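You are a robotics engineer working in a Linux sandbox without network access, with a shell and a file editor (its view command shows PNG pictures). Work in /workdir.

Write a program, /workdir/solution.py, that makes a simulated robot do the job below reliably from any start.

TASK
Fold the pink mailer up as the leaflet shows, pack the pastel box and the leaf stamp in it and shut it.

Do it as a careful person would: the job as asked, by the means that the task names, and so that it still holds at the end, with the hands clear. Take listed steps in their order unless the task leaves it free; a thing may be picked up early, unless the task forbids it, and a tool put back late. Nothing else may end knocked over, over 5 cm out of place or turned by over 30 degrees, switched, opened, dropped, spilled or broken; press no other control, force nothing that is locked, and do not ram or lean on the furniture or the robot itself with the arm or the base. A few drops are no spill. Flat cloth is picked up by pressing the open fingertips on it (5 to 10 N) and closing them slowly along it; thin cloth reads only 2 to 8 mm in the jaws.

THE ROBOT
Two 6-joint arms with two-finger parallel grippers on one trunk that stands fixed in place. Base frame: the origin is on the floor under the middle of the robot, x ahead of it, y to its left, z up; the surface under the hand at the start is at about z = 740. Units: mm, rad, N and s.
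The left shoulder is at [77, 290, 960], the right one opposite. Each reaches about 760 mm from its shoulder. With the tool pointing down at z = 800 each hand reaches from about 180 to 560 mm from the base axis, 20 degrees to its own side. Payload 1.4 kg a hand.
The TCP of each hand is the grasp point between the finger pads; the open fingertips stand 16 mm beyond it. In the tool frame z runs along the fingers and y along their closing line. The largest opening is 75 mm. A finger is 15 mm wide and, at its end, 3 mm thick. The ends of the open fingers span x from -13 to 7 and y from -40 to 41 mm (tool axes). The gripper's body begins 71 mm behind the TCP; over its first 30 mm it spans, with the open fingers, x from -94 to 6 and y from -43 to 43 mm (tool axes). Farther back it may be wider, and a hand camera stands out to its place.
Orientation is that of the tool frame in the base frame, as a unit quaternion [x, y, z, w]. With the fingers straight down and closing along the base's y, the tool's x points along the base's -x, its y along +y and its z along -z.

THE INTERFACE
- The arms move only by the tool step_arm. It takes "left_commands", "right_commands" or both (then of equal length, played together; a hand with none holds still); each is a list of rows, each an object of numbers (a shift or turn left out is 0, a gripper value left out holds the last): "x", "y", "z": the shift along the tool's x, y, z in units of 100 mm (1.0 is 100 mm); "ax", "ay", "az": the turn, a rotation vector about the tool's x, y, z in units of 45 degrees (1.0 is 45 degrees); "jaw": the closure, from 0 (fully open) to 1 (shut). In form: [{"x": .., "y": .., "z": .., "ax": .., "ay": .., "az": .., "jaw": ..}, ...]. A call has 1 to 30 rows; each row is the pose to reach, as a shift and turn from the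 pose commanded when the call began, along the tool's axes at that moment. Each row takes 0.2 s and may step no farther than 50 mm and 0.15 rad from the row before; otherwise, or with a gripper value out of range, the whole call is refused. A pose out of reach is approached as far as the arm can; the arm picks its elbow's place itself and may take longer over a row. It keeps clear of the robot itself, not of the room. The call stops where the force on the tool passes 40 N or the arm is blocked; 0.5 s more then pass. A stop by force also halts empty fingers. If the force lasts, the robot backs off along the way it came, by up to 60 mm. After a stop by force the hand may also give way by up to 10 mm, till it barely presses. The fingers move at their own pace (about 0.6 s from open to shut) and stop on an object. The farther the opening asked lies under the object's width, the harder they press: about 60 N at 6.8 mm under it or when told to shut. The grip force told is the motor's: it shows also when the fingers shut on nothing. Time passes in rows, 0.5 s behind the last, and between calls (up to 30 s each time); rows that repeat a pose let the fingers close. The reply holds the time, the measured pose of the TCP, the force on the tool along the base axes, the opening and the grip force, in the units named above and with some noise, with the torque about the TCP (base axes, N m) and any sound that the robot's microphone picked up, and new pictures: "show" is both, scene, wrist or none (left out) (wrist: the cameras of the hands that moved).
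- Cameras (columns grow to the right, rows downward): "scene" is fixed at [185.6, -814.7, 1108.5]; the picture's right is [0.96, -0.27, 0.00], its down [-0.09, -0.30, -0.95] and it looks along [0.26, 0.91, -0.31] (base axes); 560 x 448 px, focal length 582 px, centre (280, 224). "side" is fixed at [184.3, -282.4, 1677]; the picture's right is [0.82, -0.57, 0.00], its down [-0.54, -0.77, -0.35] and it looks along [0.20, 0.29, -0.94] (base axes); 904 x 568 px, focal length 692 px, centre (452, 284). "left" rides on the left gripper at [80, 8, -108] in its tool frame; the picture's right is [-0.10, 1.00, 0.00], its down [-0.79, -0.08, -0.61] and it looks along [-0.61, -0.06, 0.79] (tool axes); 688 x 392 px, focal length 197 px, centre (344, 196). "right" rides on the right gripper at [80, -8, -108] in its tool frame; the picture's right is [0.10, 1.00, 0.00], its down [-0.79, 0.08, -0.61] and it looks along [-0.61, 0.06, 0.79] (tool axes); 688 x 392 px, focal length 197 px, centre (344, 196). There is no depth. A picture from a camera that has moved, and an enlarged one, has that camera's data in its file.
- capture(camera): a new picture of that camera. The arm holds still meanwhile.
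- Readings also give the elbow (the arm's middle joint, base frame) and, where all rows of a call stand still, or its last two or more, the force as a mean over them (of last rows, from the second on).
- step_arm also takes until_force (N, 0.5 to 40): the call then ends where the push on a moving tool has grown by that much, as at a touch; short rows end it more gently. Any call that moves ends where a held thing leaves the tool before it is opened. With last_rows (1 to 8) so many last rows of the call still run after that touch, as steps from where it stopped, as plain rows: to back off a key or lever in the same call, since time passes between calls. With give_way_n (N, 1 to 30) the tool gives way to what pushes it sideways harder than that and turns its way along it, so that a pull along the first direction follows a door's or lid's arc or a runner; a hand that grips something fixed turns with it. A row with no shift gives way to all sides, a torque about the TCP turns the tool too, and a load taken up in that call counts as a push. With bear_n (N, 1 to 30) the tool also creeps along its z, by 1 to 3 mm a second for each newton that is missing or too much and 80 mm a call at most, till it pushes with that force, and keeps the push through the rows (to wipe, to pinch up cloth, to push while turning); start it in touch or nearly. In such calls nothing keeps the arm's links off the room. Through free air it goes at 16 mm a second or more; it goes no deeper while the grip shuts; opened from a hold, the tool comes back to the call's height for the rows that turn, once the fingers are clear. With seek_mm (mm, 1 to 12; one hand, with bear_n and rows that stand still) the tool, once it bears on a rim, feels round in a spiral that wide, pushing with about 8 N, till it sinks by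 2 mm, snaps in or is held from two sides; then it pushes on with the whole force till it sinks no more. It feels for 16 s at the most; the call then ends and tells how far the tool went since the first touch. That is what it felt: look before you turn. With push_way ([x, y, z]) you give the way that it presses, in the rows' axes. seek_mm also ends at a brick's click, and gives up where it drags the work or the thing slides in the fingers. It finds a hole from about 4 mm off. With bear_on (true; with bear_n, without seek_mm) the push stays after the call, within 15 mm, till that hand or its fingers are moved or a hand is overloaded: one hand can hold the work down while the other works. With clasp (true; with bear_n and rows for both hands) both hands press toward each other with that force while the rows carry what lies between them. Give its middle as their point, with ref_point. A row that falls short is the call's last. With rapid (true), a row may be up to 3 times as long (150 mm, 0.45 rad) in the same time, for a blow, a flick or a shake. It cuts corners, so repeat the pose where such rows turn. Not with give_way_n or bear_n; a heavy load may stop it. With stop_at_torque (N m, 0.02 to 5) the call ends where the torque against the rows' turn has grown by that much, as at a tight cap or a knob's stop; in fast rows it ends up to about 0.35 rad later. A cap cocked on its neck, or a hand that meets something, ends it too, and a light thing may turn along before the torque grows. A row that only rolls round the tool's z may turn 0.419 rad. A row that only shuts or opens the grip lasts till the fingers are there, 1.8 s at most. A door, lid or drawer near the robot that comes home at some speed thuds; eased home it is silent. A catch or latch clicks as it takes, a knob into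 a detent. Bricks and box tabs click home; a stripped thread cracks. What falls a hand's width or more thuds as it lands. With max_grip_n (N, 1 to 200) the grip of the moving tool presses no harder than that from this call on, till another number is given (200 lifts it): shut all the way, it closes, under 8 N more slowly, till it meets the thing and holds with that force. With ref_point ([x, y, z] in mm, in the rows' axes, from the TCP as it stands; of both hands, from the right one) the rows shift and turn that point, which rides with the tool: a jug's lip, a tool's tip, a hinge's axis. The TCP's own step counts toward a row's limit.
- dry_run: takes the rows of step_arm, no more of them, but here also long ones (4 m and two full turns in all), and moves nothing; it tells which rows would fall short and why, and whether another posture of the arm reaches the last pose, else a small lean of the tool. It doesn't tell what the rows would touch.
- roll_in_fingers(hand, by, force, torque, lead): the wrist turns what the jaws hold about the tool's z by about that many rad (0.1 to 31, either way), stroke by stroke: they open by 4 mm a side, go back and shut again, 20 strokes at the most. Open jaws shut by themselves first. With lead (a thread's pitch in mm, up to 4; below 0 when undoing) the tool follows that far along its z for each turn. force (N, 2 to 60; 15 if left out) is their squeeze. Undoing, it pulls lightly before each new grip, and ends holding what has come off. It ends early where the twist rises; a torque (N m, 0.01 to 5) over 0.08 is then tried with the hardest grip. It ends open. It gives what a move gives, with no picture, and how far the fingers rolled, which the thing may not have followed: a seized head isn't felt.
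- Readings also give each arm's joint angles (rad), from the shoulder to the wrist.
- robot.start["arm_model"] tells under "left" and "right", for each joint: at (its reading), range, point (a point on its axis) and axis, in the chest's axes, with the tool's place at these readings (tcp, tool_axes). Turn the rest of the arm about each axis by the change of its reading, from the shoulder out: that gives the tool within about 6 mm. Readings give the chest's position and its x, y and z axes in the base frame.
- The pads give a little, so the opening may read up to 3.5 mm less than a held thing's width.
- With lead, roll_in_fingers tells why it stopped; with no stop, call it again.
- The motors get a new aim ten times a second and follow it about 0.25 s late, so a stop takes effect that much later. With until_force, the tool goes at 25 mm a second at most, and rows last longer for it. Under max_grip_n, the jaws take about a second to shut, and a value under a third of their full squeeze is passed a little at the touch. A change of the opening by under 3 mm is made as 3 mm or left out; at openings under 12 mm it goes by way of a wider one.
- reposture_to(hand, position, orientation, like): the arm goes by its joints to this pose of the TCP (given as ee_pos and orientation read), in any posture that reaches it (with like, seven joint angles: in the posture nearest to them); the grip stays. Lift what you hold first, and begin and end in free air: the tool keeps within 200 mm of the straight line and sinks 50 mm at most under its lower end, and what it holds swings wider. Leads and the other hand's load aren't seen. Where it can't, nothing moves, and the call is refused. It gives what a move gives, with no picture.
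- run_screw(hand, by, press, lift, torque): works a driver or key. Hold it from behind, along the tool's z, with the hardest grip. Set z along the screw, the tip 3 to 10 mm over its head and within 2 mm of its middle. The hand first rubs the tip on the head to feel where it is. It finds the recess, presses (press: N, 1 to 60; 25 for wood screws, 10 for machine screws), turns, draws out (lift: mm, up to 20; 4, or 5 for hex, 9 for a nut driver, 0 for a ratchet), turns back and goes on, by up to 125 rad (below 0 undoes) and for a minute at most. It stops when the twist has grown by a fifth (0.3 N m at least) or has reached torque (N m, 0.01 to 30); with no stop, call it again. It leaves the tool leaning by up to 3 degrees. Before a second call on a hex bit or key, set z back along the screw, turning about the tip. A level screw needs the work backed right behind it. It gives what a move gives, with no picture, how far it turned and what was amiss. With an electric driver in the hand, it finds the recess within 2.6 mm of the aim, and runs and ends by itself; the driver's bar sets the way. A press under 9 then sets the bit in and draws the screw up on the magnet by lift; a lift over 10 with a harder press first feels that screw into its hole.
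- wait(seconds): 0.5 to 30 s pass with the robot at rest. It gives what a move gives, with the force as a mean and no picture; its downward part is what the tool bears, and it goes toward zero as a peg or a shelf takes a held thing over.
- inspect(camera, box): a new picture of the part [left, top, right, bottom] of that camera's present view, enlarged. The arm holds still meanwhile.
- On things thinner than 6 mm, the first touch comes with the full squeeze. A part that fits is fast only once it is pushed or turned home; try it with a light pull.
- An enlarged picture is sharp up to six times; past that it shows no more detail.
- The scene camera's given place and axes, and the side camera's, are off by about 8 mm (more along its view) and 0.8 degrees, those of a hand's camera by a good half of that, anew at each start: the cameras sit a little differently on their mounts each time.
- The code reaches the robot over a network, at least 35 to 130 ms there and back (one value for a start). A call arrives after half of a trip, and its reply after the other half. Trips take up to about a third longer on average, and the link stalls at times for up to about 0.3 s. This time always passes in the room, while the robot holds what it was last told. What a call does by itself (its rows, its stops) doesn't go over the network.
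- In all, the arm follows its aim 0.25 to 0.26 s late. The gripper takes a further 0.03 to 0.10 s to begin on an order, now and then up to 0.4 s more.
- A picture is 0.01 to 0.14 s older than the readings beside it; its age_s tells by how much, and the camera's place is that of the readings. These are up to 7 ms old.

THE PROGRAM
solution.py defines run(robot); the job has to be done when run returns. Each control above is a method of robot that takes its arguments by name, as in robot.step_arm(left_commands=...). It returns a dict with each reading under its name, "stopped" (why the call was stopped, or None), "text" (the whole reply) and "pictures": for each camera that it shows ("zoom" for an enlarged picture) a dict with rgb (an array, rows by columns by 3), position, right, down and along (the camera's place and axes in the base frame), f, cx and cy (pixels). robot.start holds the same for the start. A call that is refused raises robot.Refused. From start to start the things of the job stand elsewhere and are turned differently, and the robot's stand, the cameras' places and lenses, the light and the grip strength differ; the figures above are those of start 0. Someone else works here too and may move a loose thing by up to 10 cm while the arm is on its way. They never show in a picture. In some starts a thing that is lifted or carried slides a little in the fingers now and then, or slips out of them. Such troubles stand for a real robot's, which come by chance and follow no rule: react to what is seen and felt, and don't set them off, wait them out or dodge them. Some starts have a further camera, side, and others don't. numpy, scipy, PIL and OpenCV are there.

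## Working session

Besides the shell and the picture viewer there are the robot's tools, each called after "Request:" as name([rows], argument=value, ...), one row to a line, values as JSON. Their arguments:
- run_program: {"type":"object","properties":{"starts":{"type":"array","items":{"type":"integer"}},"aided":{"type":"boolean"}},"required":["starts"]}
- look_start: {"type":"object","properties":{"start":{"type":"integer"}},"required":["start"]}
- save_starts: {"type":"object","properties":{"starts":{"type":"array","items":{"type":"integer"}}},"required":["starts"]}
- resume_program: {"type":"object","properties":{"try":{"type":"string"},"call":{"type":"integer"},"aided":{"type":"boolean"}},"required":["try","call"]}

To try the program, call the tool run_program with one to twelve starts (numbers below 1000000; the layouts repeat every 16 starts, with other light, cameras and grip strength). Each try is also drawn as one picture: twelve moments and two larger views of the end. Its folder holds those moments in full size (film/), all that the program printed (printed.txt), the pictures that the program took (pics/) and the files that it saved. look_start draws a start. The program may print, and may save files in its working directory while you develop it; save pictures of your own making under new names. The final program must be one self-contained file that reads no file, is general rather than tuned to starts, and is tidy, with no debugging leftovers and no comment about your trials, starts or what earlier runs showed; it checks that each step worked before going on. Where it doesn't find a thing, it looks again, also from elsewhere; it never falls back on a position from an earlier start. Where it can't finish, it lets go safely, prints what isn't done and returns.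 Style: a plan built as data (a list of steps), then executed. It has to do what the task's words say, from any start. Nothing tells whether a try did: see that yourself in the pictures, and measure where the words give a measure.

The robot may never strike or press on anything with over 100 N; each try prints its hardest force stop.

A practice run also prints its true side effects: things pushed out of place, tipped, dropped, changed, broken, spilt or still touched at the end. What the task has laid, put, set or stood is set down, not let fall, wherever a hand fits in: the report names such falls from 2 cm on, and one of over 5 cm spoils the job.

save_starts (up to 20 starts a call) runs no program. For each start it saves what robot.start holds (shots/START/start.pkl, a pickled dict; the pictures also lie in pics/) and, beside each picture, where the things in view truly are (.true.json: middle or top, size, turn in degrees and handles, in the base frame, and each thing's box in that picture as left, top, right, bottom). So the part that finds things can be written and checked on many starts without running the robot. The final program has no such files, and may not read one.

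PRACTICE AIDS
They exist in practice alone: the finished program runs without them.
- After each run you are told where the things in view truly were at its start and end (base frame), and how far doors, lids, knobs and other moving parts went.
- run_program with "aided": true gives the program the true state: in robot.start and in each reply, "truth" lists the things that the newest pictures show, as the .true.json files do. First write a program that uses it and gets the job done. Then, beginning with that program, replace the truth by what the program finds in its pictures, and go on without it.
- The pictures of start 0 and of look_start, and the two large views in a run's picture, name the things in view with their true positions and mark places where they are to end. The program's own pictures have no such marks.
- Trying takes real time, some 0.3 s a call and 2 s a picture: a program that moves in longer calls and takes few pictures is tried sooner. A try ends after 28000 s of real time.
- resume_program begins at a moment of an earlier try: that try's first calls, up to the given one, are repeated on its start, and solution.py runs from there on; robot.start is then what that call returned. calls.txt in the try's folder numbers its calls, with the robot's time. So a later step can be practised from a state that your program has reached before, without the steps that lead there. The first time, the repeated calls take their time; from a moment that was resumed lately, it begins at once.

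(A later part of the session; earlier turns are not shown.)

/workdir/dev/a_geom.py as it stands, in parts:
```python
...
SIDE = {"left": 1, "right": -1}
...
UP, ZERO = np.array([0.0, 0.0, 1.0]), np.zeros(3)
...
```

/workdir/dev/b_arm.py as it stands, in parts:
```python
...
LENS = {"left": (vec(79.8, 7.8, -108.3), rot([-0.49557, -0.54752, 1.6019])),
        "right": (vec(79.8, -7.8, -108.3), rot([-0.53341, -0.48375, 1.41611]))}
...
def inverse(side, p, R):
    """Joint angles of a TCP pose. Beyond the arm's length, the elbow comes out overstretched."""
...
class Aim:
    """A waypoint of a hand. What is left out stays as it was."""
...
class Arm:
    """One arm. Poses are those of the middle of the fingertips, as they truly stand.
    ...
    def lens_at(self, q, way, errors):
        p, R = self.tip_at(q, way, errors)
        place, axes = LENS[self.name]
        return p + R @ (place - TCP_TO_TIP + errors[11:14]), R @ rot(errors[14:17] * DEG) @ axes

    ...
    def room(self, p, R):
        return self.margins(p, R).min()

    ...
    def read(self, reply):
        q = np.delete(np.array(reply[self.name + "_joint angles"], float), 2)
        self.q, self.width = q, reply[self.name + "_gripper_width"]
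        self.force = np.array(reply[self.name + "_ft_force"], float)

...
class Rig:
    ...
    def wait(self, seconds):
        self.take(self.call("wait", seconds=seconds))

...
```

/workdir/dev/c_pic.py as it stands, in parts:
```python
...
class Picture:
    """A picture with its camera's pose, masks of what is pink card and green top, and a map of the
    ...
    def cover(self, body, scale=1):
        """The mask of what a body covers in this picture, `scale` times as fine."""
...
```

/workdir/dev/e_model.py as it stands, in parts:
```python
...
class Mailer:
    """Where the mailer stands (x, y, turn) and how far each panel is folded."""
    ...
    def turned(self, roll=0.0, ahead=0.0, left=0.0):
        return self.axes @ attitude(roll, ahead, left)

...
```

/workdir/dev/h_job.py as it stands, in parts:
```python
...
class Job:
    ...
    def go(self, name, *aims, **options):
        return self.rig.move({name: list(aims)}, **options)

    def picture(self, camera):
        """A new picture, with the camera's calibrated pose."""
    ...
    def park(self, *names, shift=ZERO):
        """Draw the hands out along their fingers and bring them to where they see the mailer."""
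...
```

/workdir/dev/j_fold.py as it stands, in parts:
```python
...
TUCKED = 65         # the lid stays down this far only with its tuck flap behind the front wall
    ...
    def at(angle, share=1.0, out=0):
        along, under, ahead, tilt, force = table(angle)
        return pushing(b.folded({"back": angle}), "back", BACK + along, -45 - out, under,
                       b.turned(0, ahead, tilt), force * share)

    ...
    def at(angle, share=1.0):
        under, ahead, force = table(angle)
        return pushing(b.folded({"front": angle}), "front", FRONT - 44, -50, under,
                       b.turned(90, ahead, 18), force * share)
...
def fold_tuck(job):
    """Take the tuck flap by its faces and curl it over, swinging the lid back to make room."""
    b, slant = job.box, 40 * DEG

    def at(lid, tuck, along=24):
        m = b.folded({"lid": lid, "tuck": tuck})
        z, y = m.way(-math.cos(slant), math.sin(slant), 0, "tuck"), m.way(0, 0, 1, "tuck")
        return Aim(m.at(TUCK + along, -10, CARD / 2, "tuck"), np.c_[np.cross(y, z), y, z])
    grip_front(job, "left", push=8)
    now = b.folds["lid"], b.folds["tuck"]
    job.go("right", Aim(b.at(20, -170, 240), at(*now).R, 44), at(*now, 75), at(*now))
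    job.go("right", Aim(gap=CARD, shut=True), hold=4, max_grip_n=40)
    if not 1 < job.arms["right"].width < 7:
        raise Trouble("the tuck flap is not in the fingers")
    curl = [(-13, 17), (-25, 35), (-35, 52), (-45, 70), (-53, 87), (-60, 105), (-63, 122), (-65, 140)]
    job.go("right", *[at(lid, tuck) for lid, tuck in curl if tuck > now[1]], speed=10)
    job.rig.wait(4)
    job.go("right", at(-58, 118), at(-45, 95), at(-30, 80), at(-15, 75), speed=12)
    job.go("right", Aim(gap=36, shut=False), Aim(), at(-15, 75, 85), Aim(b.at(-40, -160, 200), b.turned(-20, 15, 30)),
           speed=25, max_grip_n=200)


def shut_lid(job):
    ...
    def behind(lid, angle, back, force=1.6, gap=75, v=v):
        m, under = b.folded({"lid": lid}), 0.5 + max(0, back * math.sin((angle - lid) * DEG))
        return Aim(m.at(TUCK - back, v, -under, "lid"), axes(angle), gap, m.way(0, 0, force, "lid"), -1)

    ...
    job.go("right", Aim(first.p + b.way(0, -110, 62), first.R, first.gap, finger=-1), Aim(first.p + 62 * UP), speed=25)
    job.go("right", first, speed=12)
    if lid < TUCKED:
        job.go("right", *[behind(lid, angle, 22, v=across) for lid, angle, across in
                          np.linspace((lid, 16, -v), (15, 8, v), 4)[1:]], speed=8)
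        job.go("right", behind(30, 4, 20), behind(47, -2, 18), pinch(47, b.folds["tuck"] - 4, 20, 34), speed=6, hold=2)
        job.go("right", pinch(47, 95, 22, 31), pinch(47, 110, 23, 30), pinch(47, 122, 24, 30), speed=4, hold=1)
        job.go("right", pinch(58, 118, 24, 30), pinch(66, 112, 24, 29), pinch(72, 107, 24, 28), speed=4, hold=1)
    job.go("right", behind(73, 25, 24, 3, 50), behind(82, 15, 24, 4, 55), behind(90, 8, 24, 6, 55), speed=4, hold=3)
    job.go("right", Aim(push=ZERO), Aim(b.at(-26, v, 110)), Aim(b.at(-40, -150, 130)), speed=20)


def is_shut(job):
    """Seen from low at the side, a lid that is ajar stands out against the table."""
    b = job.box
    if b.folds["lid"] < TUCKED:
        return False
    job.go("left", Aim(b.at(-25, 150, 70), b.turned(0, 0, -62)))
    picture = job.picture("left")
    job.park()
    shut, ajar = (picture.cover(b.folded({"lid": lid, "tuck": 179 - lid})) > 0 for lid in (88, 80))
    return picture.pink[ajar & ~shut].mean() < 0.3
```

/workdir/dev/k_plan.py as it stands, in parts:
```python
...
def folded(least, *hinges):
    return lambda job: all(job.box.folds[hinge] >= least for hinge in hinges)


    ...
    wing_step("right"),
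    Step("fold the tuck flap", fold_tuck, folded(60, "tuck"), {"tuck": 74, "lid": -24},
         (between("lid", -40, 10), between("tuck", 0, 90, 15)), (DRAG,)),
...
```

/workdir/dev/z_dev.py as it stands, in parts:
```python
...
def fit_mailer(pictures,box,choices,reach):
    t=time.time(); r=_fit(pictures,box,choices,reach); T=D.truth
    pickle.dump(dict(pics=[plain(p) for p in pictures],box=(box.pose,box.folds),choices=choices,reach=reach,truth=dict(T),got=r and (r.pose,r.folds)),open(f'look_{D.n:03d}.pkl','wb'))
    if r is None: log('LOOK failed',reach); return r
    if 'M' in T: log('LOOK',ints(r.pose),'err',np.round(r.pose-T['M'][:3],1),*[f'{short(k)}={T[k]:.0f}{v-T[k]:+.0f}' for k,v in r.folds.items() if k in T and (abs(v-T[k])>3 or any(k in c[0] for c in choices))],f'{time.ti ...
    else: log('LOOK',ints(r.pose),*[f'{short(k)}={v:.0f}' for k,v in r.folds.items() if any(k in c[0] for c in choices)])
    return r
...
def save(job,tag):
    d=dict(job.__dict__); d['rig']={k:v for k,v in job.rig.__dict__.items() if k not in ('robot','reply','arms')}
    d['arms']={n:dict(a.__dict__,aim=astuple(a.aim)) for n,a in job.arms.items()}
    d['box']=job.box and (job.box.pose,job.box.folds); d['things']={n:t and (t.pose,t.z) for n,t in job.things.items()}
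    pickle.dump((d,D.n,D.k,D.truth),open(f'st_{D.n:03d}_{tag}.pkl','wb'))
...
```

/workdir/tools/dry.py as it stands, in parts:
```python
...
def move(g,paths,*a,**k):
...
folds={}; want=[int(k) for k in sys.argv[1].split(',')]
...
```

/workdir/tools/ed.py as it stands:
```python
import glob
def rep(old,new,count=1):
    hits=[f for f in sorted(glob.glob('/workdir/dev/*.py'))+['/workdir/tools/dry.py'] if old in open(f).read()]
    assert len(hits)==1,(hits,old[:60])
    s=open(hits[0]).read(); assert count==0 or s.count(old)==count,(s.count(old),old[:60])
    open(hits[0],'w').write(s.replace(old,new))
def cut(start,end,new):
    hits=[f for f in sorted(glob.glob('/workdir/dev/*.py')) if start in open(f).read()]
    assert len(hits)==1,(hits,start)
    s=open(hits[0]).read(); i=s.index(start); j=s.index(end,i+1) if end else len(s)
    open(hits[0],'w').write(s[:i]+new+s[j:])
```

```bash
cd /workdir; cat dev/i_carry.py; sed -n '/STEP 14/,/STEP 15/p' runs/085_start140/log.txt | sed -E 's/  +/ /g' | cut -c1-160 | grep -vE 'let_go|hold_rim [34]'
```

```text
# ----------------------------------------------------------------------------------------------
# Making room, and packing
# ----------------------------------------------------------------------------------------------
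STRIPS_ROOM = rectangle(110, 610)       # the hands come down to the table here to lift the side strips
PACKING_TILTS = (15, 22)                # so tilted, the hand fits in between the mailer's wings
ANY_TILT = (-22, -10, 2, 10, 18, 26)
# Where the left hand goes to search the table (mirrored for the right one): x, y, height and roll.
SEARCH = [(340, 410, 160, -80), (330, 220, 170, -90), (390, 340, 190, 0), (320, 440, 130, -35)]


def workplaces(job):
    """Where the mailer should stand now and later: square before the robot, on the table, and clear
    of what stands behind it. The less of it lies flat, the less room it needs."""
    x, y = (MAP_CORNER[k] + MAP_STEP * np.arange(MAP_SIZE[k]) for k in (0, 1))
    free = x[job.table[:, np.abs(y) < 90].mean(1) > 0.9]
    near, far = free.min(), free[np.argmax(np.r_[np.diff(free) > 3 * MAP_STEP, True])]
    places = [vec(max(min(best, far - behind), near + before), 0, 0)
              for best, before, behind in ((365, 126, 282), (343, 56, 282), (398, 60, 186), (358, 60, 186))]
    if places[0][0] < 346:
        places[0] = vec(far - 276, -60, -30)       # askew, so that a hand fits in between it and the deck
    folds = job.box.folds
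    return places[3 if len(job.latched) == 2 else 2 if folds["back"] > 70 else 1 if folds["front"] > 45 else 0:]


def room_needed(job, spare=0):
    """The cells that the mailer and the hands that fold it will pass over."""
    if job.box.folds["back"] > 70:
        shapes = [rectangle(230, 270)] + [STRIPS_ROOM] * (len(job.latched) < 2)
        return footprint([(shape, job.box.pose) for shape in shapes], spare)
    stops = [job.box.pose] + workplaces(job)[:-1]
    poses = [a + t * (b - a) for a, b in zip(stops, stops[1:]) for t in np.linspace(0, 1, 8)]
    return footprint([(OUTLINE, pose) for pose in poses] + [(STRIPS_ROOM, stops[-1])], 10 + spare)


def grip_axes(turn, tilt):
    """Tool axes that close across a thing's width, with the flared side tilted up."""
    return attitude(turn) @ ry(-tilt * DEG)


def grip_point(thing):
    return thing.foot + (thing.height - 8) * UP


def hand_gap(points, p, R):
    """About how far the open hand stays from the nearest of some points."""
    local = (points - p) @ R
    x, y, z = local.T
    flare = np.interp(-z, (0, 30, 48, 62, 125), (5, 32, 54, 94, 94))
    half = np.interp(-z, (0, 30, 48, 62, 125), (40, 47, 54, 59, 45))
    return min(np.max([-flare - x, x - 6, np.abs(y) - half, z], 0).min(),
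               (np.linalg.norm(local[:, None] - BULGES[-2:, :3], axis=-1) - (30, 58)).min())


def grip_turns(name, thing):
    return [a for a in (thing.pose[2] % 180 + k * 180 for k in (-1, 0)) if -150 < a * SIDE[name] < 65]


def best_grip(job, thing, goal, tilts, like=None):
    """The hand, and its axes at the thing and at its goal, that leave the joints the most room
    and stay clear of the mailer. A grip `like` the one that a hand is set for is preferred."""
    card = job.box.lay(PANEL_EDGES, CARD / 2)[0]

    def ease(name, a, b, tilt):
        poses = [(grip_point(thing) + t * (goal.foot - thing.foot), grip_axes(a + t * (b - a), tilt))
                 for t in (0, 0.5, 1)]
        room = min(job.arms[name].room(p + rise * UP, R) for p, R in poses[::2] for rise in (0, 80))
        gap = min(hand_gap(card, p + rise * UP, R) for p, R in poses for rise in (8, 50))
        return (min(room, 0.3) + 0.02 * min(gap, 12) - 0.003 * abs(tilt - 10) - 0.0003 * abs(a - b)
                + 0.0005 * SIDE[name] * thing.pose[1] + 0.2 * alike((name, poses[0][1]), like))
    name, a, b, tilt = max(((name, a, b, tilt) for name in SIDE for a in grip_turns(name, thing)
                            for b in grip_turns(name, goal) for tilt in tilts), key=lambda grip: ease(*grip))
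    return name, grip_axes(a, tilt), grip_axes(b, tilt)


def alike(grip, other):
    return other is not None and grip[0] == other[0] and np.linalg.norm(rotvec(grip[1].T @ other[1])) < 0.6


def search_for(job, what):
    """Look for a thing all over the table."""
    for x, y, height, roll in SEARCH:
        job.rig.move({n: Aim(vec(x, s * y, TABLE + height), attitude(s * roll)) for n, s in SIDE.items()}, speed=40)
        thing = find_thing(what, [job.picture(camera) for camera in (*SIDE, *["scene"] * bool(job.scene))])
        if thing and (np.abs(job.box.local(thing.foot)[:2]) > (70, 105)).any():
            job.park()
            return thing
    raise Trouble(f"the {what} is not in sight")


def hover_over(job, what, goal_for, tilts):
    """Bring a hand over a thing and see just where it lies. Gives the thing, its goal and the grip."""
    for _ in range(4):
        last = job.things[what] or search_for(job, what)
        name, R, _ = best_grip(job, last, goal_for(last), tilts)
        job.go(name, Aim(job.arms[name].aim.p + 15 * UP, R, 75), Aim(grip_point(last) + 125 * UP),
               Aim(grip_point(last) + 60 * UP))
        picture = job.picture(name)
        thing = job.things[what] = find_thing(what, [picture], last.foot, 110)
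        if thing and np.linalg.norm(thing.foot - last.foot) < 20:
            job.faces[what], goal = top_view(picture, thing), goal_for(thing)
            grip = best_grip(job, thing, goal, tilts, (name, R))
            if alike(grip, (name, R)):
                return thing, goal, grip
        job.park(name)
    raise Trouble(f"the {what} is not to be made out")


def carry(job, thing, goal, grip, via):
    """Take a thing up, carry its foot through the given points, and set it down at its goal."""
    name, R_from, R_to = grip
    arm, start, end = job.arms[name], grip_point(thing), grip_point(goal)
    job.go(name, Aim(start + 25 * UP, R_from))
    job.rig.settle(name)
    job.go(name, Aim(start, gap=thing.width + 13), speed=8)
    if job.rig.miss(name)[2] > 5:
        raise Trouble(f"a finger came down on the {thing.name}")
    job.set_down.discard(thing.name)
    job.go(name, Aim(gap=thing.width, shut=True), hold=6, max_grip_n=25)
    path = [Aim(start + 10 * UP, R_from)] + [Aim(p + start - thing.foot, R_to) for p in via]
    for k, aim in enumerate(path + [Aim(end + 4 * UP)]):
        if k == len(path):
            job.rig.settle(name)
            held = find_by_print(job.picture(name), Thing(thing.name, goal.pose, via[-1][2]), job.faces[thing.name])
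            if held and np.linalg.norm(held.foot - via[-1]) > 22:
                raise Trouble(f"the {thing.name} has slid in the fingers")
        job.way_back[name] = path[:k][::-1] + [Aim(start, R_from)]
        job.go(name, aim, speed=22 if 0 < k < len(path) else 10)
        if abs(arm.width - thing.width) > 6:
            raise Trouble(f"the {thing.name} is not in the fingers")
    if job.rig.miss(name)[2] > 12:
        raise Trouble(f"something is in the way of the {thing.name}")
    job.go(name, Aim(end, push=-2 * UP), speed=4, hold=1)
    job.way_back.clear()
    job.set_down.add(thing.name)
    job.go(name, Aim(gap=thing.width + 5, shut=False), Aim(), Aim(push=ZERO), Aim(end + 20 * UP),
           speed=8, max_grip_n=200)
    job.go(name, Aim(path[-1].p + 20 * UP, gap=20), speed=15)
    job.things[thing.name] = goal


def parking_place(job, thing):
    """The nearest free and handy place outside the room that the folding needs."""
    others = [(t.outline, t.pose) for t in job.things.values() if t and t.name != thing.name]
    taken = room_needed(job, 8) | footprint(others, 20) | ~job.table
    places = []
    for turn, size in ((0, (thing.length + 24, 95)), (90, (95, thing.length + 24))):
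        blocked = cv2.dilate(np.uint8(taken), np.ones(np.int32(np.divide(size, MAP_STEP)) // 2 * 2 + 1))
        for p in (MAP_CORNER + MAP_STEP * np.argwhere(blocked == 0)):
            stretch = np.linalg.norm(np.abs(p) - (60, 300))
            if p[0] > 270 and p[1] * thing.pose[1] > 0 and stretch < 520:
                places.append((np.linalg.norm(p - thing.pose[:2]) + 4 * max(stretch - 440, 0) + 0.2 * turn, *p, turn))
    arm = job.arms["left" if thing.pose[1] > 0 else "right"]
    for _, *pose in sorted(places):
        goal = Thing(thing.name, pose)
        if arm.room(grip_point(goal), grip_axes(-arm.side * pose[2], PACKING_TILTS[-1])) > 0.08:
            return goal
    raise Trouble(f"there is no place for the {thing.name} to wait")


def badly_placed(job, thing, spare=0):
    """Whether a thing lies in the way of the folding, or where no hand can take it for packing."""
    room = max(job.arms[name].room(grip_point(thing), grip_axes(turn, tilt))
               for name in SIDE for turn in grip_turns(name, thing) for tilt in PACKING_TILTS)
    in_the_way = (room_needed(job, spare) & footprint([(thing.outline, thing.pose)])).any()
    return thing.z == TABLE and (in_the_way or room < 0.02 + spare / 200)


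def make_room(job):
    """See where the things to be packed lie, and move those that are badly placed."""
    def goal_for(thing):
        return parking_place(job, thing) if badly_placed(job, thing, spare=4) else thing
    for what in SIZES:
        if not job.things[what] or badly_placed(job, job.things[what]):
            for _ in range(3):
                thing, goal, grip = hover_over(job, what, goal_for, ANY_TILT)
                if goal is thing:
                    break
                carry(job, thing, goal, grip, [goal.foot + 10 * UP])
            job.park()


def has_room(job):
    return all(thing and not badly_placed(job, thing) for thing in job.things.values())


def packing_place(box, what, beside=0):
    """The things are stacked in the middle of the mailer, the larger one first."""
    under = sum(size[2] for size in list(SIZES.values())[:list(SIZES).index(what)])
    return Thing(what, (*box.at(0, beside, 0)[:2], box.pose[2] + 90), TABLE + CARD + under)


def pack(job, what):
    """While one hand holds the mailer, the other brings a thing over its front corner, in between
    the wings, and sets it down. One that lies badly in there is only set right."""
    b, thing, goal = job.box, job.things[what], packing_place(job.box, what)

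    def beside(thing):
        if badly_placed(job, thing):
            job.things[what] = thing
            raise Trouble(f"the {what} has to be moved to a better place first")
        return Thing(what, (*b.at(-45, math.copysign(200, b.local(thing.foot)[1]), 0)[:2], goal.pose[2]))
    inside = thing and thing.z > TABLE
    if inside:
        grip = best_grip(job, thing, goal, PACKING_TILTS)
    else:
        thing, stop, grip = hover_over(job, what, beside, PACKING_TILTS)
    name, s = grip[0], SIDE[grip[0]]
    doorway = [Aim(b.at(-45, s * 150, 125)), Aim(b.at(-45, 0, 115))]
    hold_rim(job, OTHER[name])
    if inside:
        job.go(name, Aim(R=grip[2], gap=thing.width + 13), *doorway, Aim(grip_point(thing) + 80 * UP))
        via = [goal.foot + 8 * UP]
    else:
        rise = stop if abs(b.local(thing.foot)[1]) > 130 else thing
        via = [rise.foot + 12 * UP, rise.foot + 80 * UP, b.at(-40, s * 15, 80), b.at(0, s * 8, 78)]
    carry(job, thing, packing_place(b, what, s * 8), grip, via)
    job.go(name, *doorway[::-1])


def packed(job, what):
    """Look into the mailer: does the thing lie there, clear of where the wings and the tuck go?"""
    b, last = job.box, job.things[what]
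    if what not in job.faces:
        return False
    job.go("left", Aim(b.at(-40, 190, 140), b.turned(-90, 0, -15), 20), Aim(b.at(-30, 0, 115)))
    thing = find_by_print(job.picture("left"), packing_place(b, what), job.faces[what])
    job.go("left", Aim(b.at(-40, 170, 135)))
    job.park()
    job.things[what] = thing or (last if last and last.z == TABLE else None)
    if not thing:
        return False
    u, v, _ = b.local(thing.edges()[0]).T
    return what in job.set_down and u.min() > -44 and u.max() < 54 and np.abs(v).max() < 71
[432]1119s STEP 14 draw the mailer to its workplace
[433] grip_front 7 | L -51,42,43 m 1,-2,1 f 0,1,0 w24.5
[434] grip_front 8 M369,0,0,0 | L -51,42,41 m 0,-2,-1 f 0,1,2 w2.9
[435] drag_mailer 7 M355,-1,0,0 | L -65,41,42 m -2,0,0 f 0,0,0 w2.9
[440] LOOK 363,3,0 err [9.1 3.5 0.4] F=90-0 L=-24+4 lfe=89-5 rfe=89-5 rw=93+4 2s
[440]1136s STEP 14 pack the pastel box
[441] hover_over 5 | L 160,310,70 m 1,0,0 f 0,0,0 w74.9
[442] FIND pastel box 521,316,96 err [7.2 4.7] 0.4
[444] hold_rim 5 ri=85 | R 11,-84,63 m -1,-1,-6 f 1,0,-13 F18
[445] carry 4 | L 160,310,35 m 0,-1,0 f 0,0,0 w74.9
[450] carry 6 | L 160,311,11 m 0,0,1 f 0,0,0 w65.2
[451] carry 10 | L 159,311,8 m -1,0,-2 f 0,0,1 w51.5
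[452] carry 19 P511,311,759,96,1 | L 156,311,16 m -4,0,-4 f 0,0,1 w51.5
[453] carry 19 P309,200,765,90,0 | L -46,200,22 m -1,0,0 f 0,0,0 w51.5
[454] carry 19 P311,199,835,90,0 | L -45,199,91 m 0,-1,1 f 0,0,-1 w51.5
[455] carry 19 P313,15,831,90,1 | L -42,16,88 m -2,1,-2 f 0,0,1 w51.5
[456] carry 19 P352,8,829,89,1 | L -2,9,86 m -2,1,-2 f 0,0,0 w51.5
[458] DROPPED P353,9,752,89,0
[459] DROPPED 
[459] INJECTED (14, 'carry', 8, 'drop', 1)
[459] TROUBLE injected
[461] recover 14 | L -44,199,117 m 1,-1,2 f 0,0,-1
[470] LOOK 363,3,0 err [8.1 3.2 0.2] L=-25+4 lfe=89-5 rfe=89-5 rw=93+4 ri=85+4 1s
[471] packed 5 | L -31,-1,114 m -1,-1,-1 f 0,0,0 w19.8
[472] FIND in pastel box 363,13,92 err [9.8 4.2] 3.0
[473] packed 7 | L -40,169,137 m 0,-1,2 f 0,0,-1 w19.8
[474]1208s STEP 14 pack the pastel box
[476] hold_rim 5 | R 11,-83,63 m -1,-1,-6 f 0,-1,-13
[477] pack 19 L=-28 | L -1,9,93 m 0,-1,0 f 0,0,0 w65.5
[478] carry 4 | L -1,11,37 m 0,1,-1 f 0,0,0 w65.5
[483] carry 6 | L 2,9,16 m 2,-1,3 f 0,0,-2 w65.5
[484] carry 10 P355,9,752,91,0 | L 0,10,13 m 1,0,0 f 0,0,0 w51.5
[485] carry 19 P351,13,758,91,1 | L -4,14,19 m -3,4,-4 f 0,0,1 w51.5
[486] carry 19 P353,1,757,89,1 | L -1,2,18 m -1,2,-3 f 0,0,1 w51.5
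[491] FIND in pastel box 363,7,90 err [10.1 6.2] 1.0
[492] carry 19 P352,8,753,88,1 | L -2,9,14 m -2,1,-3 f 0,0,1 w51.5
[493] carry 24 | L -2,10,14 m -2,2,1 f 0,0,-2 w51.5
[494] carry 27 | L 1,7,35 m 1,-1,2 f 0,0,-1 w56.5
[495] carry 29 | L -1,0,42 m -1,0,1 f 0,0,-1 w20.2
[496] pack 25 P352,10,752,89,0 L=-31 | L -43,150,127 m 2,0,2 f 0,0,-1 w20.2
[497] park 11 M355,1,0,0 T=78 | L -24,199,132 m 0,-1,2 f 0,0,-1
[502] LOOK 363,4,0 err [8. 2.9 0.3] L=-31+7 T=78-5 lfe=89-5 rfe=89-5 rw=93+4 ri=85+4 1s
[503] packed 5 | L -30,-1,115 m 0,-1,0 f 0,0,0 w20.2
[504] FIND in pastel box 361,14,90 err [9. 3.9] 1.0
[505] packed 7 | L -39,170,137 m 1,0,2 f 0,0,-1 w20.2
[506]1271s STEP 15 pack the leaf stamp
```

```bash
cd /workdir; grep -h FINAL runs/07[89]*/log.txt runs/08[025]*/log.txt | grep -oE ' L=[-0-9]+' | sort | uniq -c | tr '\n' ' '; ls runs/085_start143/pics | tail -6; ls runs/085_start142/pics | tail -3; python3 - <<'EOF'
import glob
from PIL import Image
ims=[]
for s in (143,142):
    f=sorted(glob.glob(f'/workdir/runs/085_start{s}/pics/*left.png'))[-1]
    ims.append(Image.open(f).convert('RGB').crop((150,60,540,300)).resize((780,480),Image.LANCZOS))
W=Image.new('RGB',(1560,480))
for k,i in enumerate(ims): W.paste(i,(780*k,0))
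W.save('/workdir/v/shut.png')
EOF
```

```text
      2  L=-0       2  L=-1       1  L=-22       1  L=-23      10  L=0       1  L=84       8  L=90      32  L=91 676_right.json
676_right.png
677_scene.json
677_scene.png
679_left.json
679_left.png
609_scene.png
611_left.json
611_left.png
```

View /workdir/v/shut.png

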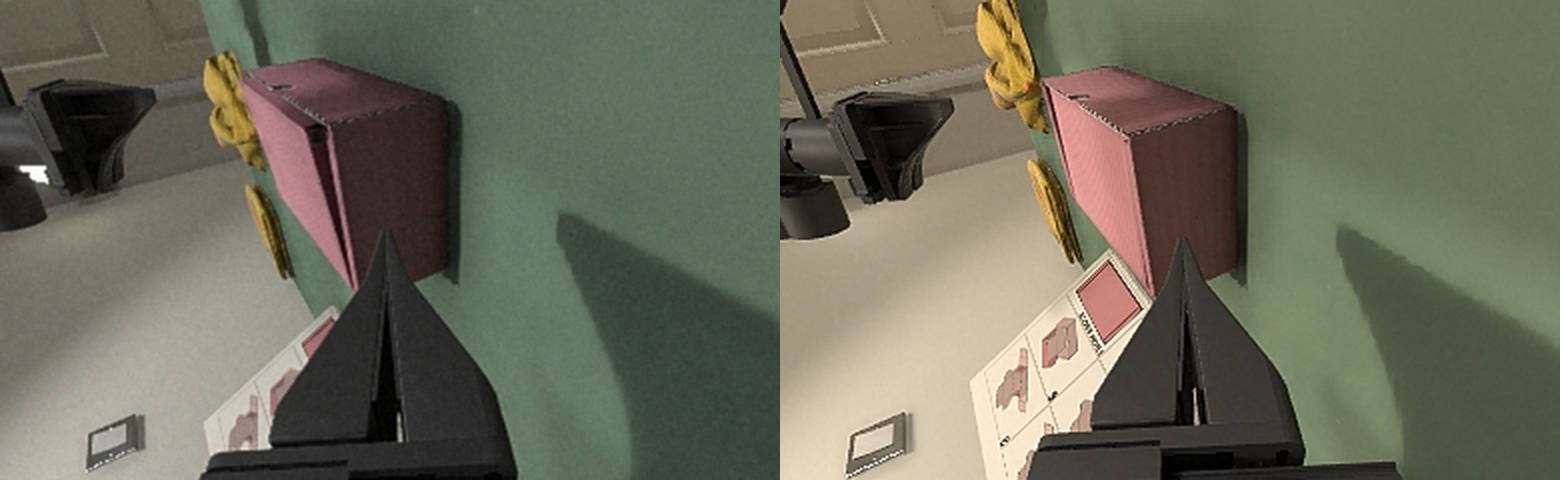

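```bash
cd /workdir; cat dev/e_model.py | sed -n 95,185p; sed -n 1,75p dev/c_pic.py
```

```text
    def lay(self, edges, z):
        """Edges of the flat blank (points and directions, by panel), as they stand now."""
        rows = [(shift + z * axes[:, 2] + points @ axes[:, :2].T, *[way @ axes[:, :2].T for way in ways])
                for name, (points, *ways) in edges.items() for shift, axes in [self.frame(name)]]
        return [np.concatenate(column) for column in zip(*rows)]

    def edges(self):
        """Points and directions: first the middles of the cut edges, then the rims of both faces."""
        return [np.concatenate(column) for column in zip(
            self.lay(PANEL_CUTS, CARD / 2), self.lay(PANEL_EDGES, 0.3), self.lay(PANEL_EDGES, CARD - 0.3))]

    def cuts_seen(self, eye):
        """The numbers of the points on cut edges that face an eye and that no panel hides from it."""
        X, _, out = self.lay(PANEL_CUTS, CARD / 2)
        index = np.flatnonzero((unit(eye - X) * out).sum(1) > 0.35)
        for name in PANELS:
            shift, axes = self.frame(name)
            a, b = ((p - shift) @ axes - CARD / 2 * UP for p in (X[index] + out[index], eye))
            crossing = a + (b - a) * (a[:, 2] / (a[:, 2] - b[2] + 1e-9))[:, None]
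            index = index[~((a[:, 2] * b[2] < -1) & on_panel(name, crossing[:, :2]))]
        return index


def between(hinge, low, high, step=10):
    return [{hinge: angle} for angle in range(low, high + 1, step)]


def hangs_on(name, hinges):
    return name is not None and (name in hinges or hangs_on(PANELS[name][0], hinges))


def search_pose(pictures, box, loose, reach):
    """The pose within `reach` at which most of the panels that don't hang on a `loose` hinge are
    seen as pink."""
    points = np.concatenate([
        [box.local(box.at(*(0.9 * point + 0.1 * PANELS[name][3].mean(0)), CARD / 2, name)) for point in points[::3]]
        for name, (points, _) in PANEL_EDGES.items() if not hangs_on(name, loose)])
    best = box.pose
    for span, turn, count in ((reach, min(reach / 2, 36), 21), (reach / 7, 4, 9)):
        steps = np.linspace(-1, 1, count)
        shifts = np.stack(np.meshgrid(steps, steps, [0.0]), -1).reshape(-1, 3) * span
        scored = []
        for angle in best[2] + turn * steps[::2]:
            X = (points @ rz(angle * DEG).T + vec(*best[:2], TABLE))[None] + shifts[:, None]
            score = sum(sample(p.pink - 2 * p.green.astype(np.float32), np.clip(p.project(X), -9, 3000)).mean(1)
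                        for p in pictures) / len(pictures)
            score -= 2e-4 * (np.linalg.norm(shifts[:, :2] + best[:2] - box.pose[:2], axis=1) + abs(angle - box.pose[2]))
            scored.append((score.max(), *(best[:2] + shifts[score.argmax(), :2]), angle))
        best = vec(*max(scored)[1:])
    return best


def mismatch(pictures, box):
    """How badly a state of the mailer fits the pictures; only differences count."""
    total = 0.0
    for p in pictures:
        mask = p.cover(box) > 0
        pixel = (np.linalg.norm(box.origin - p.p) / p.f) ** 2
        total += pixel * (0.2 * mask.sum() + 0.8 * p.green[mask].sum() - 1.2 * p.pink[mask].sum())
        xy = np.clip(p.project(box.lay(PANEL_CUTS, CARD / 2)[0]), -9, 3000)[None]
        pale = cv2.dilate(p.pale, np.ones((3, 3))).clip(0, 0.7) - 0.2 * p.near_card
        total -= 30 * sample(pale, xy)[0, box.cuts_seen(p.p)].sum()
    return total / len(pictures)


def fit_mailer(pictures, box, choices, reach):
    """The mailer's state from pictures, starting from `box`. `choices` holds lists of folds, of
    each of which one is the case. Gives None unless the result fits well."""
    def refine(box, spreads):
        names = list(spreads)

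        def make(x):
            return Mailer(x[:3], box.folds | dict(zip(names, x[3:])))
        x, agree = fit_outline(pictures, make, np.r_[box.pose, [box.folds[n] for n in names]],
                               np.r_[20, 20, 10, list(spreads.values())])
        return make(x), agree

    loose = {name for options in choices for name in options[0]}
    box = Mailer(search_pose(pictures, box, loose, reach), box.folds)
    for _ in range(2 if choices else 1):
        for options in choices:
            box = min((box.folded(folds) for folds in [{}, *options]), key=lambda other: (
                mismatch(pictures, other) + 0.6 * sum(abs(other.folds[n] - box.folds[n]) for n in options[0])))
        box, agree = refine(box, {n: 6.0 if n in loose else 2.0 for n, angle in box.folds.items()
                                  if n in loose or hangs_on(n, {k for k, a in box.folds.items() if abs(a) > 5})})
    inside = [(p, cv2.erode(p.cover(box), np.ones((5, 5))) > 0) for p in pictures]
    pink, green = (sum(getattr(p, colour)[mask].sum() for p, mask in inside) for colour in ("pink", "green"))
    return box if agree > 60 and green < 0.05 * pink else None


# ----------------------------------------------------------------------------------------------
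# Pictures
# ----------------------------------------------------------------------------------------------
PINK, GREEN = vec(0.35, 0.0), vec(-0.13, -0.21)     # log(R/G), log(B/G) in neutral light


def sample(image, xy):
    return cv2.remap(image, xy[..., 0].astype(np.float32), xy[..., 1].astype(np.float32),
                     cv2.INTER_LINEAR, borderMode=cv2.BORDER_CONSTANT, borderValue=0)


def chroma(rgb):
    logs = np.log(rgb + 4)
    return logs[..., [0, 2]] - logs[..., 1:2]


def colour_cast(rgb):
    """The shift of chroma that best explains a picture as pink card on the green top."""
    smooth = cv2.GaussianBlur(rgb.astype(np.float32), (0, 0), 1.2)
    ab = chroma(smooth)[(smooth.max(-1) > 50) & (smooth.max(-1) < 245)]
    counts = np.histogram2d(ab[:, 0], ab[:, 1], 200, [[-1, 1], [-1, 1]])[0].astype(np.float32)
    counts = cv2.GaussianBlur(counts, (0, 0), 1.5)
    shifts = np.stack(np.meshgrid(np.arange(-0.2, 0.3, 0.005), np.arange(-0.2, 0.2, 0.005)), -1)
    score = np.prod([sample(counts, (shifts + c)[..., ::-1] * 100 + 99.5) + 1
                     for c in (PINK, GREEN)], axis=0)
    return shifts.reshape(-1, 2)[score.argmax()]


class Picture:
    """A picture with its camera's pose, masks of what is pink card and green top, and a map of the
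    thin pale lines that are the card's cut edges."""

    def __init__(self, data, cast, camera):
        self.camera, self.rgb, self.joints = camera, data["rgb"], None
        self.p = np.array(data["position"], float)
        U, _, V = np.linalg.svd(np.array([data["right"], data["down"], data["along"]], float).T)
        self.R, self.f, self.c = U @ V, data["f"], vec(data["cx"], data["cy"]) - 0.5
        self.smooth = cv2.GaussianBlur(self.rgb.astype(np.float32), (0, 0), 0.7)
        self.smooth *= np.exp(-vec(cast[0], 0, cast[1])).astype(np.float32)
        self.ab, self.light = chroma(self.smooth), self.smooth.max(-1)
        a, b = self.ab[..., 0], self.ab[..., 1]
        self.pink = (a > 0.2) & (a < 0.8) & (np.abs(b) < 0.14) & (self.light > 35)
        self.green = (a < -0.02) & (a > -0.3) & (b < -0.09) & (b > -0.35) & (self.light > 20)
        self.ground = self.pink | self.green
        self.near_card = cv2.dilate(self.pink.astype(np.float32), np.ones((7, 7))) * (self.light > 45)
        dip = cv2.morphologyEx(np.hypot(a, b), cv2.MORPH_BLACKHAT, np.ones((5, 5)))
        self.pale = cv2.GaussianBlur(np.clip(dip / 0.12 - 0.3, 0, 1.5) * self.near_card, (0, 0), 1.0)

    def project(self, X, p=None, R=None):
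        Y = (X - (self.p if p is None else p)) @ (self.R if R is None else R)
        return self.c + self.f * Y[..., :2] / np.maximum(Y[..., 2:], 1)

    def on_plane(self, xy, z):
        rays = np.concatenate([(xy - self.c) / self.f, np.ones(xy.shape[:-1] + (1,))], -1) @ self.R.T
        return self.p + rays * ((z - self.p[2]) / rays[..., 2:])

    def from_above(self, image, corner, size, step, z):
        """`image` laid on the plane at height z: rows go along x and columns along y."""
        x, y = np.meshgrid(corner[0] + step * np.arange(size[0]),
                           corner[1] + step * np.arange(size[1]), indexing="ij")
        X = np.stack([x, y, np.full_like(x, z, float)], -1)
        xy = np.where(((X - self.p) @ self.R[:, 2] > 5)[..., None], self.project(X), -9)
        return sample(image.astype(np.float32), np.clip(xy, -9, 3000))

    def rims(self, xy, normal, reach, card=True):
        """Along each normal, the offset (px) of the nearest step from pink card out to the green
        top, or else from anything else out to either of them."""
        t = np.arange(-reach - 3, reach + 3.01, 0.5)
        line = np.clip(xy[:, None] + normal[:, None] * t[None, :, None], -9, 3000)
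        if card:
            inner, outer, level = self.pink, self.green, self.smooth[..., 0] - 1.05 * self.smooth[..., 1]
        else:
            inner, outer = ~self.ground, self.ground
            level = cv2.GaussianBlur(inner.astype(np.float32), (0, 0), 1.0)
        inner, outer, level = (sample(m.astype(np.float32), line) for m in (inner, outer, level))
```

```bash
cd /workdir; cat > tools/shut.py <<'EOF'
import sys,glob,json,pickle,re,os
import numpy as np
from PIL import Image
src=''.join(open(f).read() for f in sorted(glob.glob('/workdir/dev/[a-y]_*.py')))
exec(src)
def load(d):
    st=sorted(glob.glob(d+'/st_*_k17.pkl'))
    if not st: return None
    S,n,k,T=pickle.load(open(st[-1],'rb'))
    f=sorted(glob.glob(d+'/pics/*_left.png'))[-1]; J=json.load(open(f[:-3]+'json')); J['rgb']=np.array(Image.open(f).convert('RGB'))
    if 'cx' not in J: J['cx'],J['cy']=J['centre'] if 'centre' in J else (344,196)
    P=Picture(J,S['casts']['left'],'left'); arm=Arm('left'); arm.__dict__.update(S['arms']['left'])
    place,axes=LENS['left']; q=inverse(arm.side,P.p-P.R@axes.T@place,P.R@axes.T)
    lk=sorted(glob.glob(d+'/look_*.pkl'))[-1]; 
    P.p,P.R=arm.lens_at(q,np.zeros(6),arm.errors)
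    return P,Mailer(*S['box']),T
if __name__=='__main__':
  for d in sorted(glob.glob('/workdir/runs/07[89]*')+glob.glob('/workdir/runs/08[0245]*')):
    r=load(d)
    if not r: continue
    P,b,T=r
    cov=lambda l:P.cover(b.folded({'lid':l,'tuck':179-l}))>0
    o=[P.pink[cov(a)&~cov(c)].mean() for a,c in ((80,88),(85,89),(86,90),(87,91))]
    r=fit_mailer([P],b,[[{'lid':l,'tuck':179-l} for l in range(77,92,2)]],5)
    print(d[-12:],round(T['lid']),np.round(o,2),r and (round(r.folds['lid'],1),np.round(r.pose-b.pose,1)))
EOF
python3 tools/shut.py 2>&1 | sed -E 's/_start/ /; s/array//; s/np.float64//g; s/  +/ /g'
```

```text
/workdir/tools/shut.py:23: RuntimeWarning: Mean of empty slice.
 o=[P.pink[cov(a)&~cov(c)].mean() for a,c in ((80,88),(85,89),(86,90),(87,91))]
numpy/_core/_methods.py:144: RuntimeWarning: invalid value encountered in scalar divide
 ret = ret.dtype.type(ret / rcount)
/078 16 91 [0. 0. 0. 0.] ((89.1), ([1.5, 1.2, 0. ]))
/078 17 91 [0. 0.05 0.08 0.13] ((87.9), ([ 1.8, 0.7, -0.1]))
/078 18 91 [0. 0. 0. 0.] ((89.1), ([0.5, 1. , 0.8]))
/078 20 91 [0. 0. 0. 0.] ((90.8), ([ 2. , -1.6, -0. ]))
/078 21 90 [0. 0. 0. 0.] ((91.4), ([ 0.8, -1.8, 1. ]))
/078 22 91 [0. 0. 0. 0.] ((90.8), ([ 1.7, -0.2, 0.1]))
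/078 24 90 [0.02 0.04 0.06 0. ] ((89.3), ([ 1.7, -1.8, 0.2]))
/078 26 91 [0. 0. 0. 0.] ((89.3), ([ 1.9, -0.5, 0. ]))
/078 27 91 [0. 0. 0. 0.] ((89.5), ([ 3.3, -2.1, -0.7]))
/078 29 91 [0.02 0. 0. 0. ] ((91.3), ([ 1.7, -2.6, 0.1]))
/079 32 91 [0.02 0. 0. nan] ((90.9), ([ 1.2, -0.3, -0. ]))
/079 33 91 [0. 0. 0. 0.] ((90.4), ([0.1, 1.4, 0. ]))
/079 34 90 [0.01 0.01 0.02 0. ] ((91.0), ([ 0.9, -0.2, -0. ]))
/079 35 91 [0.03 0.09 nan nan] ((90.7), ([ 0.8, -2. , -0.2]))
/079 37 90 [0. 0. 0. 0.] ((91.2), ([ 2.7, -2.2, -0.2]))
/079 39 91 [0. 0. 0. 0.] ((89.6), ([-0.4, 0.4, 0.1]))
/079 40 91 [ 0. 0. 0. nan] ((91.3), ([ 0.5, 0.8, -0. ]))
/079 41 91 [0.05 0.13 0.2 0.35] ((91.3), ([ 1.7, 0.8, -0. ]))
/079 44 91 [0. 0. 0. 0.] ((91.2), ([0.6, 0.9, 0. ]))
/079 46 91 [0.01 0. 0. 0. ] ((91.2), ([ 1. , 1.2, -0.1]))
/079 47 91 [ 0. 0. 0. nan] ((91.4), ([1.3, 1.6, 0.1]))
/080 36 91 [ 0. 0. 0. nan] ((90.4), ([ 0.7, 0.3, -0. ]))
/080 48 91 [ 0. 0. 0. nan] ((91.2), ([1.6, 0.6, 0.1]))
/080 50 90 [0.07 0.22 0. nan] ((90.1), ([ 1.8, -1.4, 0.1]))
/080 51 91 [ 0. 0. 0. nan] ((91.1), ([-0.3, -1.2, 0.1]))
/080 55 90 [ 0. 0. 0. nan] ((90.1), ([-1.6, -0.2, -0.2]))
/080 56 91 [0. 0. 0. 0.] ((91.2), ([-0.4, 0.1, -0.1]))
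/080 60 90 [0.03 0.05 0. nan] ((90.5), ([ 1.2, -1.6, -0.1]))
082 100 90 [0. 0. 0. 0.] ((90.9), ([0.8, 1.6, 0.2]))
082 101 91 [0.01 0.04 0.06 0.1 ] ((90.9), ([ 1.5, -3.1, -0.3]))
082 109 91 [0.06 0. 0. 0. ] ((91.3), ([ 1.4, -0.5, 0.1]))
084 125 91 [ 0. 0. 0. nan] ((90.9), ([ 1. , -0.7, 0. ]))
085 140 91 [0.06 0.22 0. nan] ((89.7), ([ 1.3, -0.7, 0. ]))
085 142 91 [0. 0. 0. 0.] ((89.1), ([ 2.1, 1.1, -0. ]))
085 143 84 [0.33 0.93 0.91 nan] ((84.3), ([1.3, 1.2, 0. ]))
085 144 91 [0.06 0. 0. nan] ((93.0), ([ 1.4, 1.6, -0. ]))
085 145 91 [ 0. 0. 0. nan] ((91.5), ([ 0.8, 2.1, -0.1]))
085 146 91 [0.1 1. 0.94 0.9 ] ((91.3), ([ 0.3, -1.9, -0.2]))
085 147 91 [0.04 0. 0. nan] ((90.8), ([ 0.7, -0. , -0.1]))
085 150 91 [0. 0. 0. 0.] ((91.0), ([1.5, 2. , 0.3]))
085 151 91 [0.02 0.05 0.08 0.18] ((91.5), ([-1.8, -0. , 0.1]))
```

```bash
cd /workdir; sed -n '/STEP 15/,/STEP 16/p' runs/085_start147/log.txt | sed -E 's/  +/ /g' | cut -c1-130 | grep -vE 'let_go|hold_rim|packed [57]|hover_over' ; for s in 143 140 142 144; do sed -n '/STEP 13/,$p' runs/085_start$s/log.txt | grep -oE ' (T|L)=[-0-9]+' | tr -d '\n'; echo; done; grep -B3 -A3 'not in the fingers' runs/085_start142/log.txt | sed -E 's/  +/ /g' | cut -c1-130;  grep -B4 -A1 'TROUBLE stopped' runs/085_start151/log.txt | sed -E 's/  +/ /g' | cut -c1-190
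```

```text
[556]1376s STEP 15 pack the leaf stamp
[558] FIND leaf stamp 342,-376,0 err [-0.6 -0.1] 0.5
[561] carry 4 | R -18,-378,34 m -2,0,-1 f 0,0,1 w75.0
[564] carry 6 | R -17,-378,9 m -1,-1,-1 f 0,0,1 w56.6
[565] carry 10 L343,-378,749,0,0 | R -18,-378,8 m -2,-1,-2 f 0,0,2 w43.2
[566] carry 19 L344,-378,762,0,0 | R -17,-377,20 m -1,0,0 f 0,0,0 w43.2
[567] TEXT stopped in row 16 (right hand): the held thing left the tool; the commanded pose is now the measured one
[567] carry 19 L324,-232,749,75,0 | R -44,-209,22 m 1,-9,0 f 0,1,-2 w19.4
[567] TROUBLE stopped in row 16 (right hand): the held thing left the tool; the commanded pose is now the measured one
[577] LOOK 359,1,0 err [-1.4 2. 0.1] li=85+3 rfe=89-8 rbe=89-3 rw=93+4 ri=85+4 2s
[579] FIND in leaf stamp None
[581]1420s STEP 15 pack the leaf stamp
[583] FIND leaf stamp 323,-230,75 err [-1.3 2.3] 0.3
[586] FIND leaf stamp 323,-232,75 err [-1. 0.4] 0.4
[589] carry 4 | R -38,-232,34 m -2,1,-1 f 0,0,1 w75.0
[594] carry 6 | R -38,-233,8 m -2,0,-2 f 0,0,3 w57.0
[595] carry 10 | R -39,-233,7 m -3,-1,-3 f -1,0,4 w43.2
[597] DROPPED 
[598] DROPPED 
[598] INJECTED (15, 'carry', 8, 'drop', 1)
[598] TROUBLE injected
[608] LOOK 358,2,0 err [-1.6 1.6 0.3] li=85+4 rfe=89-9 rbe=89-3 rw=93+5 ri=85+4 2s
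[610] FIND in leaf stamp None
[612]1480s STEP 15 pack the leaf stamp
[614] FIND leaf stamp 322,-231,76 err [-1.3 0.2] 0.8
[617] carry 4 | R -39,-231,33 m -1,1,-2 f 0,0,2 w74.8
[620] carry 6 | R -39,-233,9 m -1,-1,-1 f 0,0,1 w56.8
[621] carry 10 L322,-231,749,75,0 | R -41,-233,7 m -3,-1,-3 f -1,0,4 w43.2
[622] carry 19 L325,-232,759,75,1 | R -39,-234,20 m -1,-2,0 f 0,0,-1 w43.2
[623] carry 19 L317,-197,760,90,1 | R -46,-200,21 m -1,0,-1 f 0,0,1 w43.2
[624] carry 19 L317,-197,831,90,1 | R -46,-200,91 m -1,0,1 f 0,0,0 w43.2
[625] carry 19 L319,-13,827,90,1 | R -41,-17,88 m -1,-2,-2 f 0,0,1 w43.2
[626] carry 19 L360,-5,826,90,1 | R 0,-9,87 m 0,-1,-1 f 0,0,0 w43.2
[631] FIND in leaf stamp 360,-4,94 err [-1.7 -0.3] 4.0
[632] carry 19 L360,-6,772,90,1 | R 1,-10,34 m 1,-2,-1 f 0,0,1 w43.2
[633] carry 24 L360,-7,770,90,0 | R -1,-10,33 m -1,-2,2 f 0,0,-2 w43.2
[634] carry 27 | R 1,-9,51 m 1,-1,0 f 0,0,0 w49.2
[635] carry 29 | R 1,-9,107 m 1,-1,-1 f 0,0,1 w19.8
[636] pack 25 | R -45,-150,126 m 0,0,1 f 0,0,0 w19.8
[642] LOOK 358,1,0 err [-1.8 0.9 0.3] li=85+4 rfe=89-9 rbe=89-3 rw=93+5 ri=86+4 2s
[644] FIND in leaf stamp 358,-5,92 err [-1.6 1.9] 2.0
[646]1571s STEP 16 shut the lid
 T=-3 L=-62 T=139 L=-20 T=77 L=-27 L=-27 T=77-2 T=81 L=-29 T=81-3 L=-29 L=14 L=48 T=118 L=65 L=91 T=88 L=89 T=90 L=84 T=95 L=84 T=95-7 L=84 T=95
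 L=1 T=-2 L=-55 T=134 L=-16 T=73 L=-24 L=-24 T=73-2 L=-24 L=-25 L=-28 L=-31 T=78 L=-31 T=78-5 L=-31 T=78-5 L=12 L=42 T=122 L=58 T=126 L=91 T=88 L=91 T=88-0 L=91 T=88
 L=-55 T=134 L=-17 T=75 L=-23 L=-24-1 T=75 L=-26 T=72 L=-29 T=78 L=16 L=48 L=50 T=116 L=66 T=118 L=91 T=88 L=91 T=88-0 L=91 T=88
 L=-54 T=136 L=-17 T=76 L=-23 L=-23 T=76 T=73 L=-27 T=79 L=-27 T=79 L=-27 T=79 L=13 L=47 L=44 T=125 L=59 T=126 L=91 T=88 L=91 T=89-1 L=91 T=89
[72] carry 6 | R 116,-341,10 m 0,2,0 f 0,-1,-1 w57.0
[73] carry 10 | R 114,-341,9 m -2,2,-1 f 0,-1,-1
[74] carry 19 | R 113,-341,19 m -3,2,-1 f 1,-1,-2
[74] TROUBLE the leaf stamp is not in the fingers
[78] let_go 4 | R 116,-340,20 m 0,0,0 f 0,0,0 w22.0
[83] LOOK 310,77,-11 err [-6.4 2.3 -0.5] 2s
[83]161s STEP 1 make room
[263]582s STEP 7 fold the left ears in
[264] hold_strip 3 rt=2 | R -9,-147,2 m -4,-6,-4 f 0,1,-21 w68.0 F26
[265] TEXT stopped in row 9 (left hand): the force on the tool passed its limit at 40 N (the readings are from after the stop); the commanded pose is now the measured one
[265] fold_ears 15 | L 78,148,11 m -2,34,2 f 2,-12,-9
[265] TROUBLE stopped in row 9 (left hand): the force on the tool passed its limit at 40 N (the readings are from after the stop); the commanded pose is now the measured one
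[274] LOOK 398,3,-3 err [-10.9 12.2 1.6] F=81-1 B=77+0 lfe=-12+1 lbe=-12-1 3s
```

```bash
cd /workdir; cat > /tmp/e.py <<'EOF'
import sys; sys.path.insert(0,'/workdir/tools')
from ed import *
cut('def is_shut(job):',None,'''def is_shut(job):
    """Measure the lid's angle from low at both sides, where a gap under it shows best."""
    b = job.box
    if b.folds["lid"] < TUCKED:
        return False
    job.rig.move({n: Aim(b.at(-25, s * 150, 70), b.turned(0, 0, -s * 62)) for n, s in SIDE.items()})
    pictures = [job.picture(name) for name in SIDE]
    job.park()
    seen = fit_mailer(pictures, b, [[{"lid": lid, "tuck": 179 - lid} for lid in range(77, 92, 2)]], 5)
    return seen is not None and seen.folds["lid"] > 87.5


''')
rep('''behind(90, 8, 24, 6, 55), speed=4, hold=3)
''','''behind(90, 8, 24, 6, 55), speed=4, hold=3)
    job.rig.wait(15)
''')
rep('''(-60, 105), (-63, 122), (-65, 140)]''','''(-60, 105), (-63, 120), (-65, 132)]''')
rep('''job.go("right", at(-58, 118), at(-45, 95), at(-30, 80), at(-15, 75), speed=12)
    job.go("right", Aim(gap=36, shut=False), Aim(), at(-15, 75, 85),''','''job.go("right", at(-58, 112), at(-45, 90), at(-30, 76), at(-15, 71), speed=12)
    job.go("right", Aim(gap=36, shut=False), Aim(), at(-15, 71, 85),''')
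rep('''folded(60, "tuck"), {"tuck": 74, "lid": -24}''','''folded(56, "tuck"), {"tuck": 70, "lid": -24}''')
rep('''        via = [goal.foot + 8 * UP]
''','''        via = [thing.foot + 15 * UP, b.at(0, s * 8, 65)]
''')
rep('''"""Take the tuck flap by its faces and curl it over, swinging the lid back to make room."""''','''"""Take the tuck flap by its faces and curl it over, swinging the lid back to make room. The
    spring that is left in its crease will hold the lid shut."""''')
EOF
python3 /tmp/e.py; tail -c 600 dev/j_fold.py; grep -n 'flattened\|latched' tools/dry.py; grep -E '^ *265' runs/085_start151/calls.txt | cut -c1-400; ls runs/085_start151/ | head -5; ls runs/085_start151/film
```

```text
.go("right", Aim(push=ZERO), Aim(b.at(-26, v, 110)), Aim(b.at(-40, -150, 130)), speed=20)


def is_shut(job):
    """Measure the lid's angle from low at both sides, where a gap under it shows best."""
    b = job.box
    if b.folds["lid"] < TUCKED:
        return False
    job.rig.move({n: Aim(b.at(-25, s * 150, 70), b.turned(0, 0, -s * 62)) for n, s in SIDE.items()})
    pictures = [job.picture(name) for name in SIDE]
    job.park()
    seen = fit_mailer(pictures, b, [[{"lid": lid, "tuck": 179 - lid} for lid in range(77, 92, 2)]], 5)
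    return seen is not None and seen.folds["lid"] > 87.5


17:    job.arms=g.arms={n:M.Arm(n) for n in M.SIDE}; job.box=M.Mailer(pose,folds); job.latched=set(); job.way_back={}; job.things={}
81:                job.latched={n for n in M.SIDE if folds.get(n+' outer wall',0)>78}
265 625.8 s step_arm
calls.txt
film
film.png
find_061l.pkl
find_061p.pkl
00_0s.png
01_68s.png
02_155s.png
03_284s.png
04_479s.png
05_614s.png
06_770s.png
07_938s.png
08_1127s.png
09_1225s.png
10_1353s.png
11_1493s.png
```

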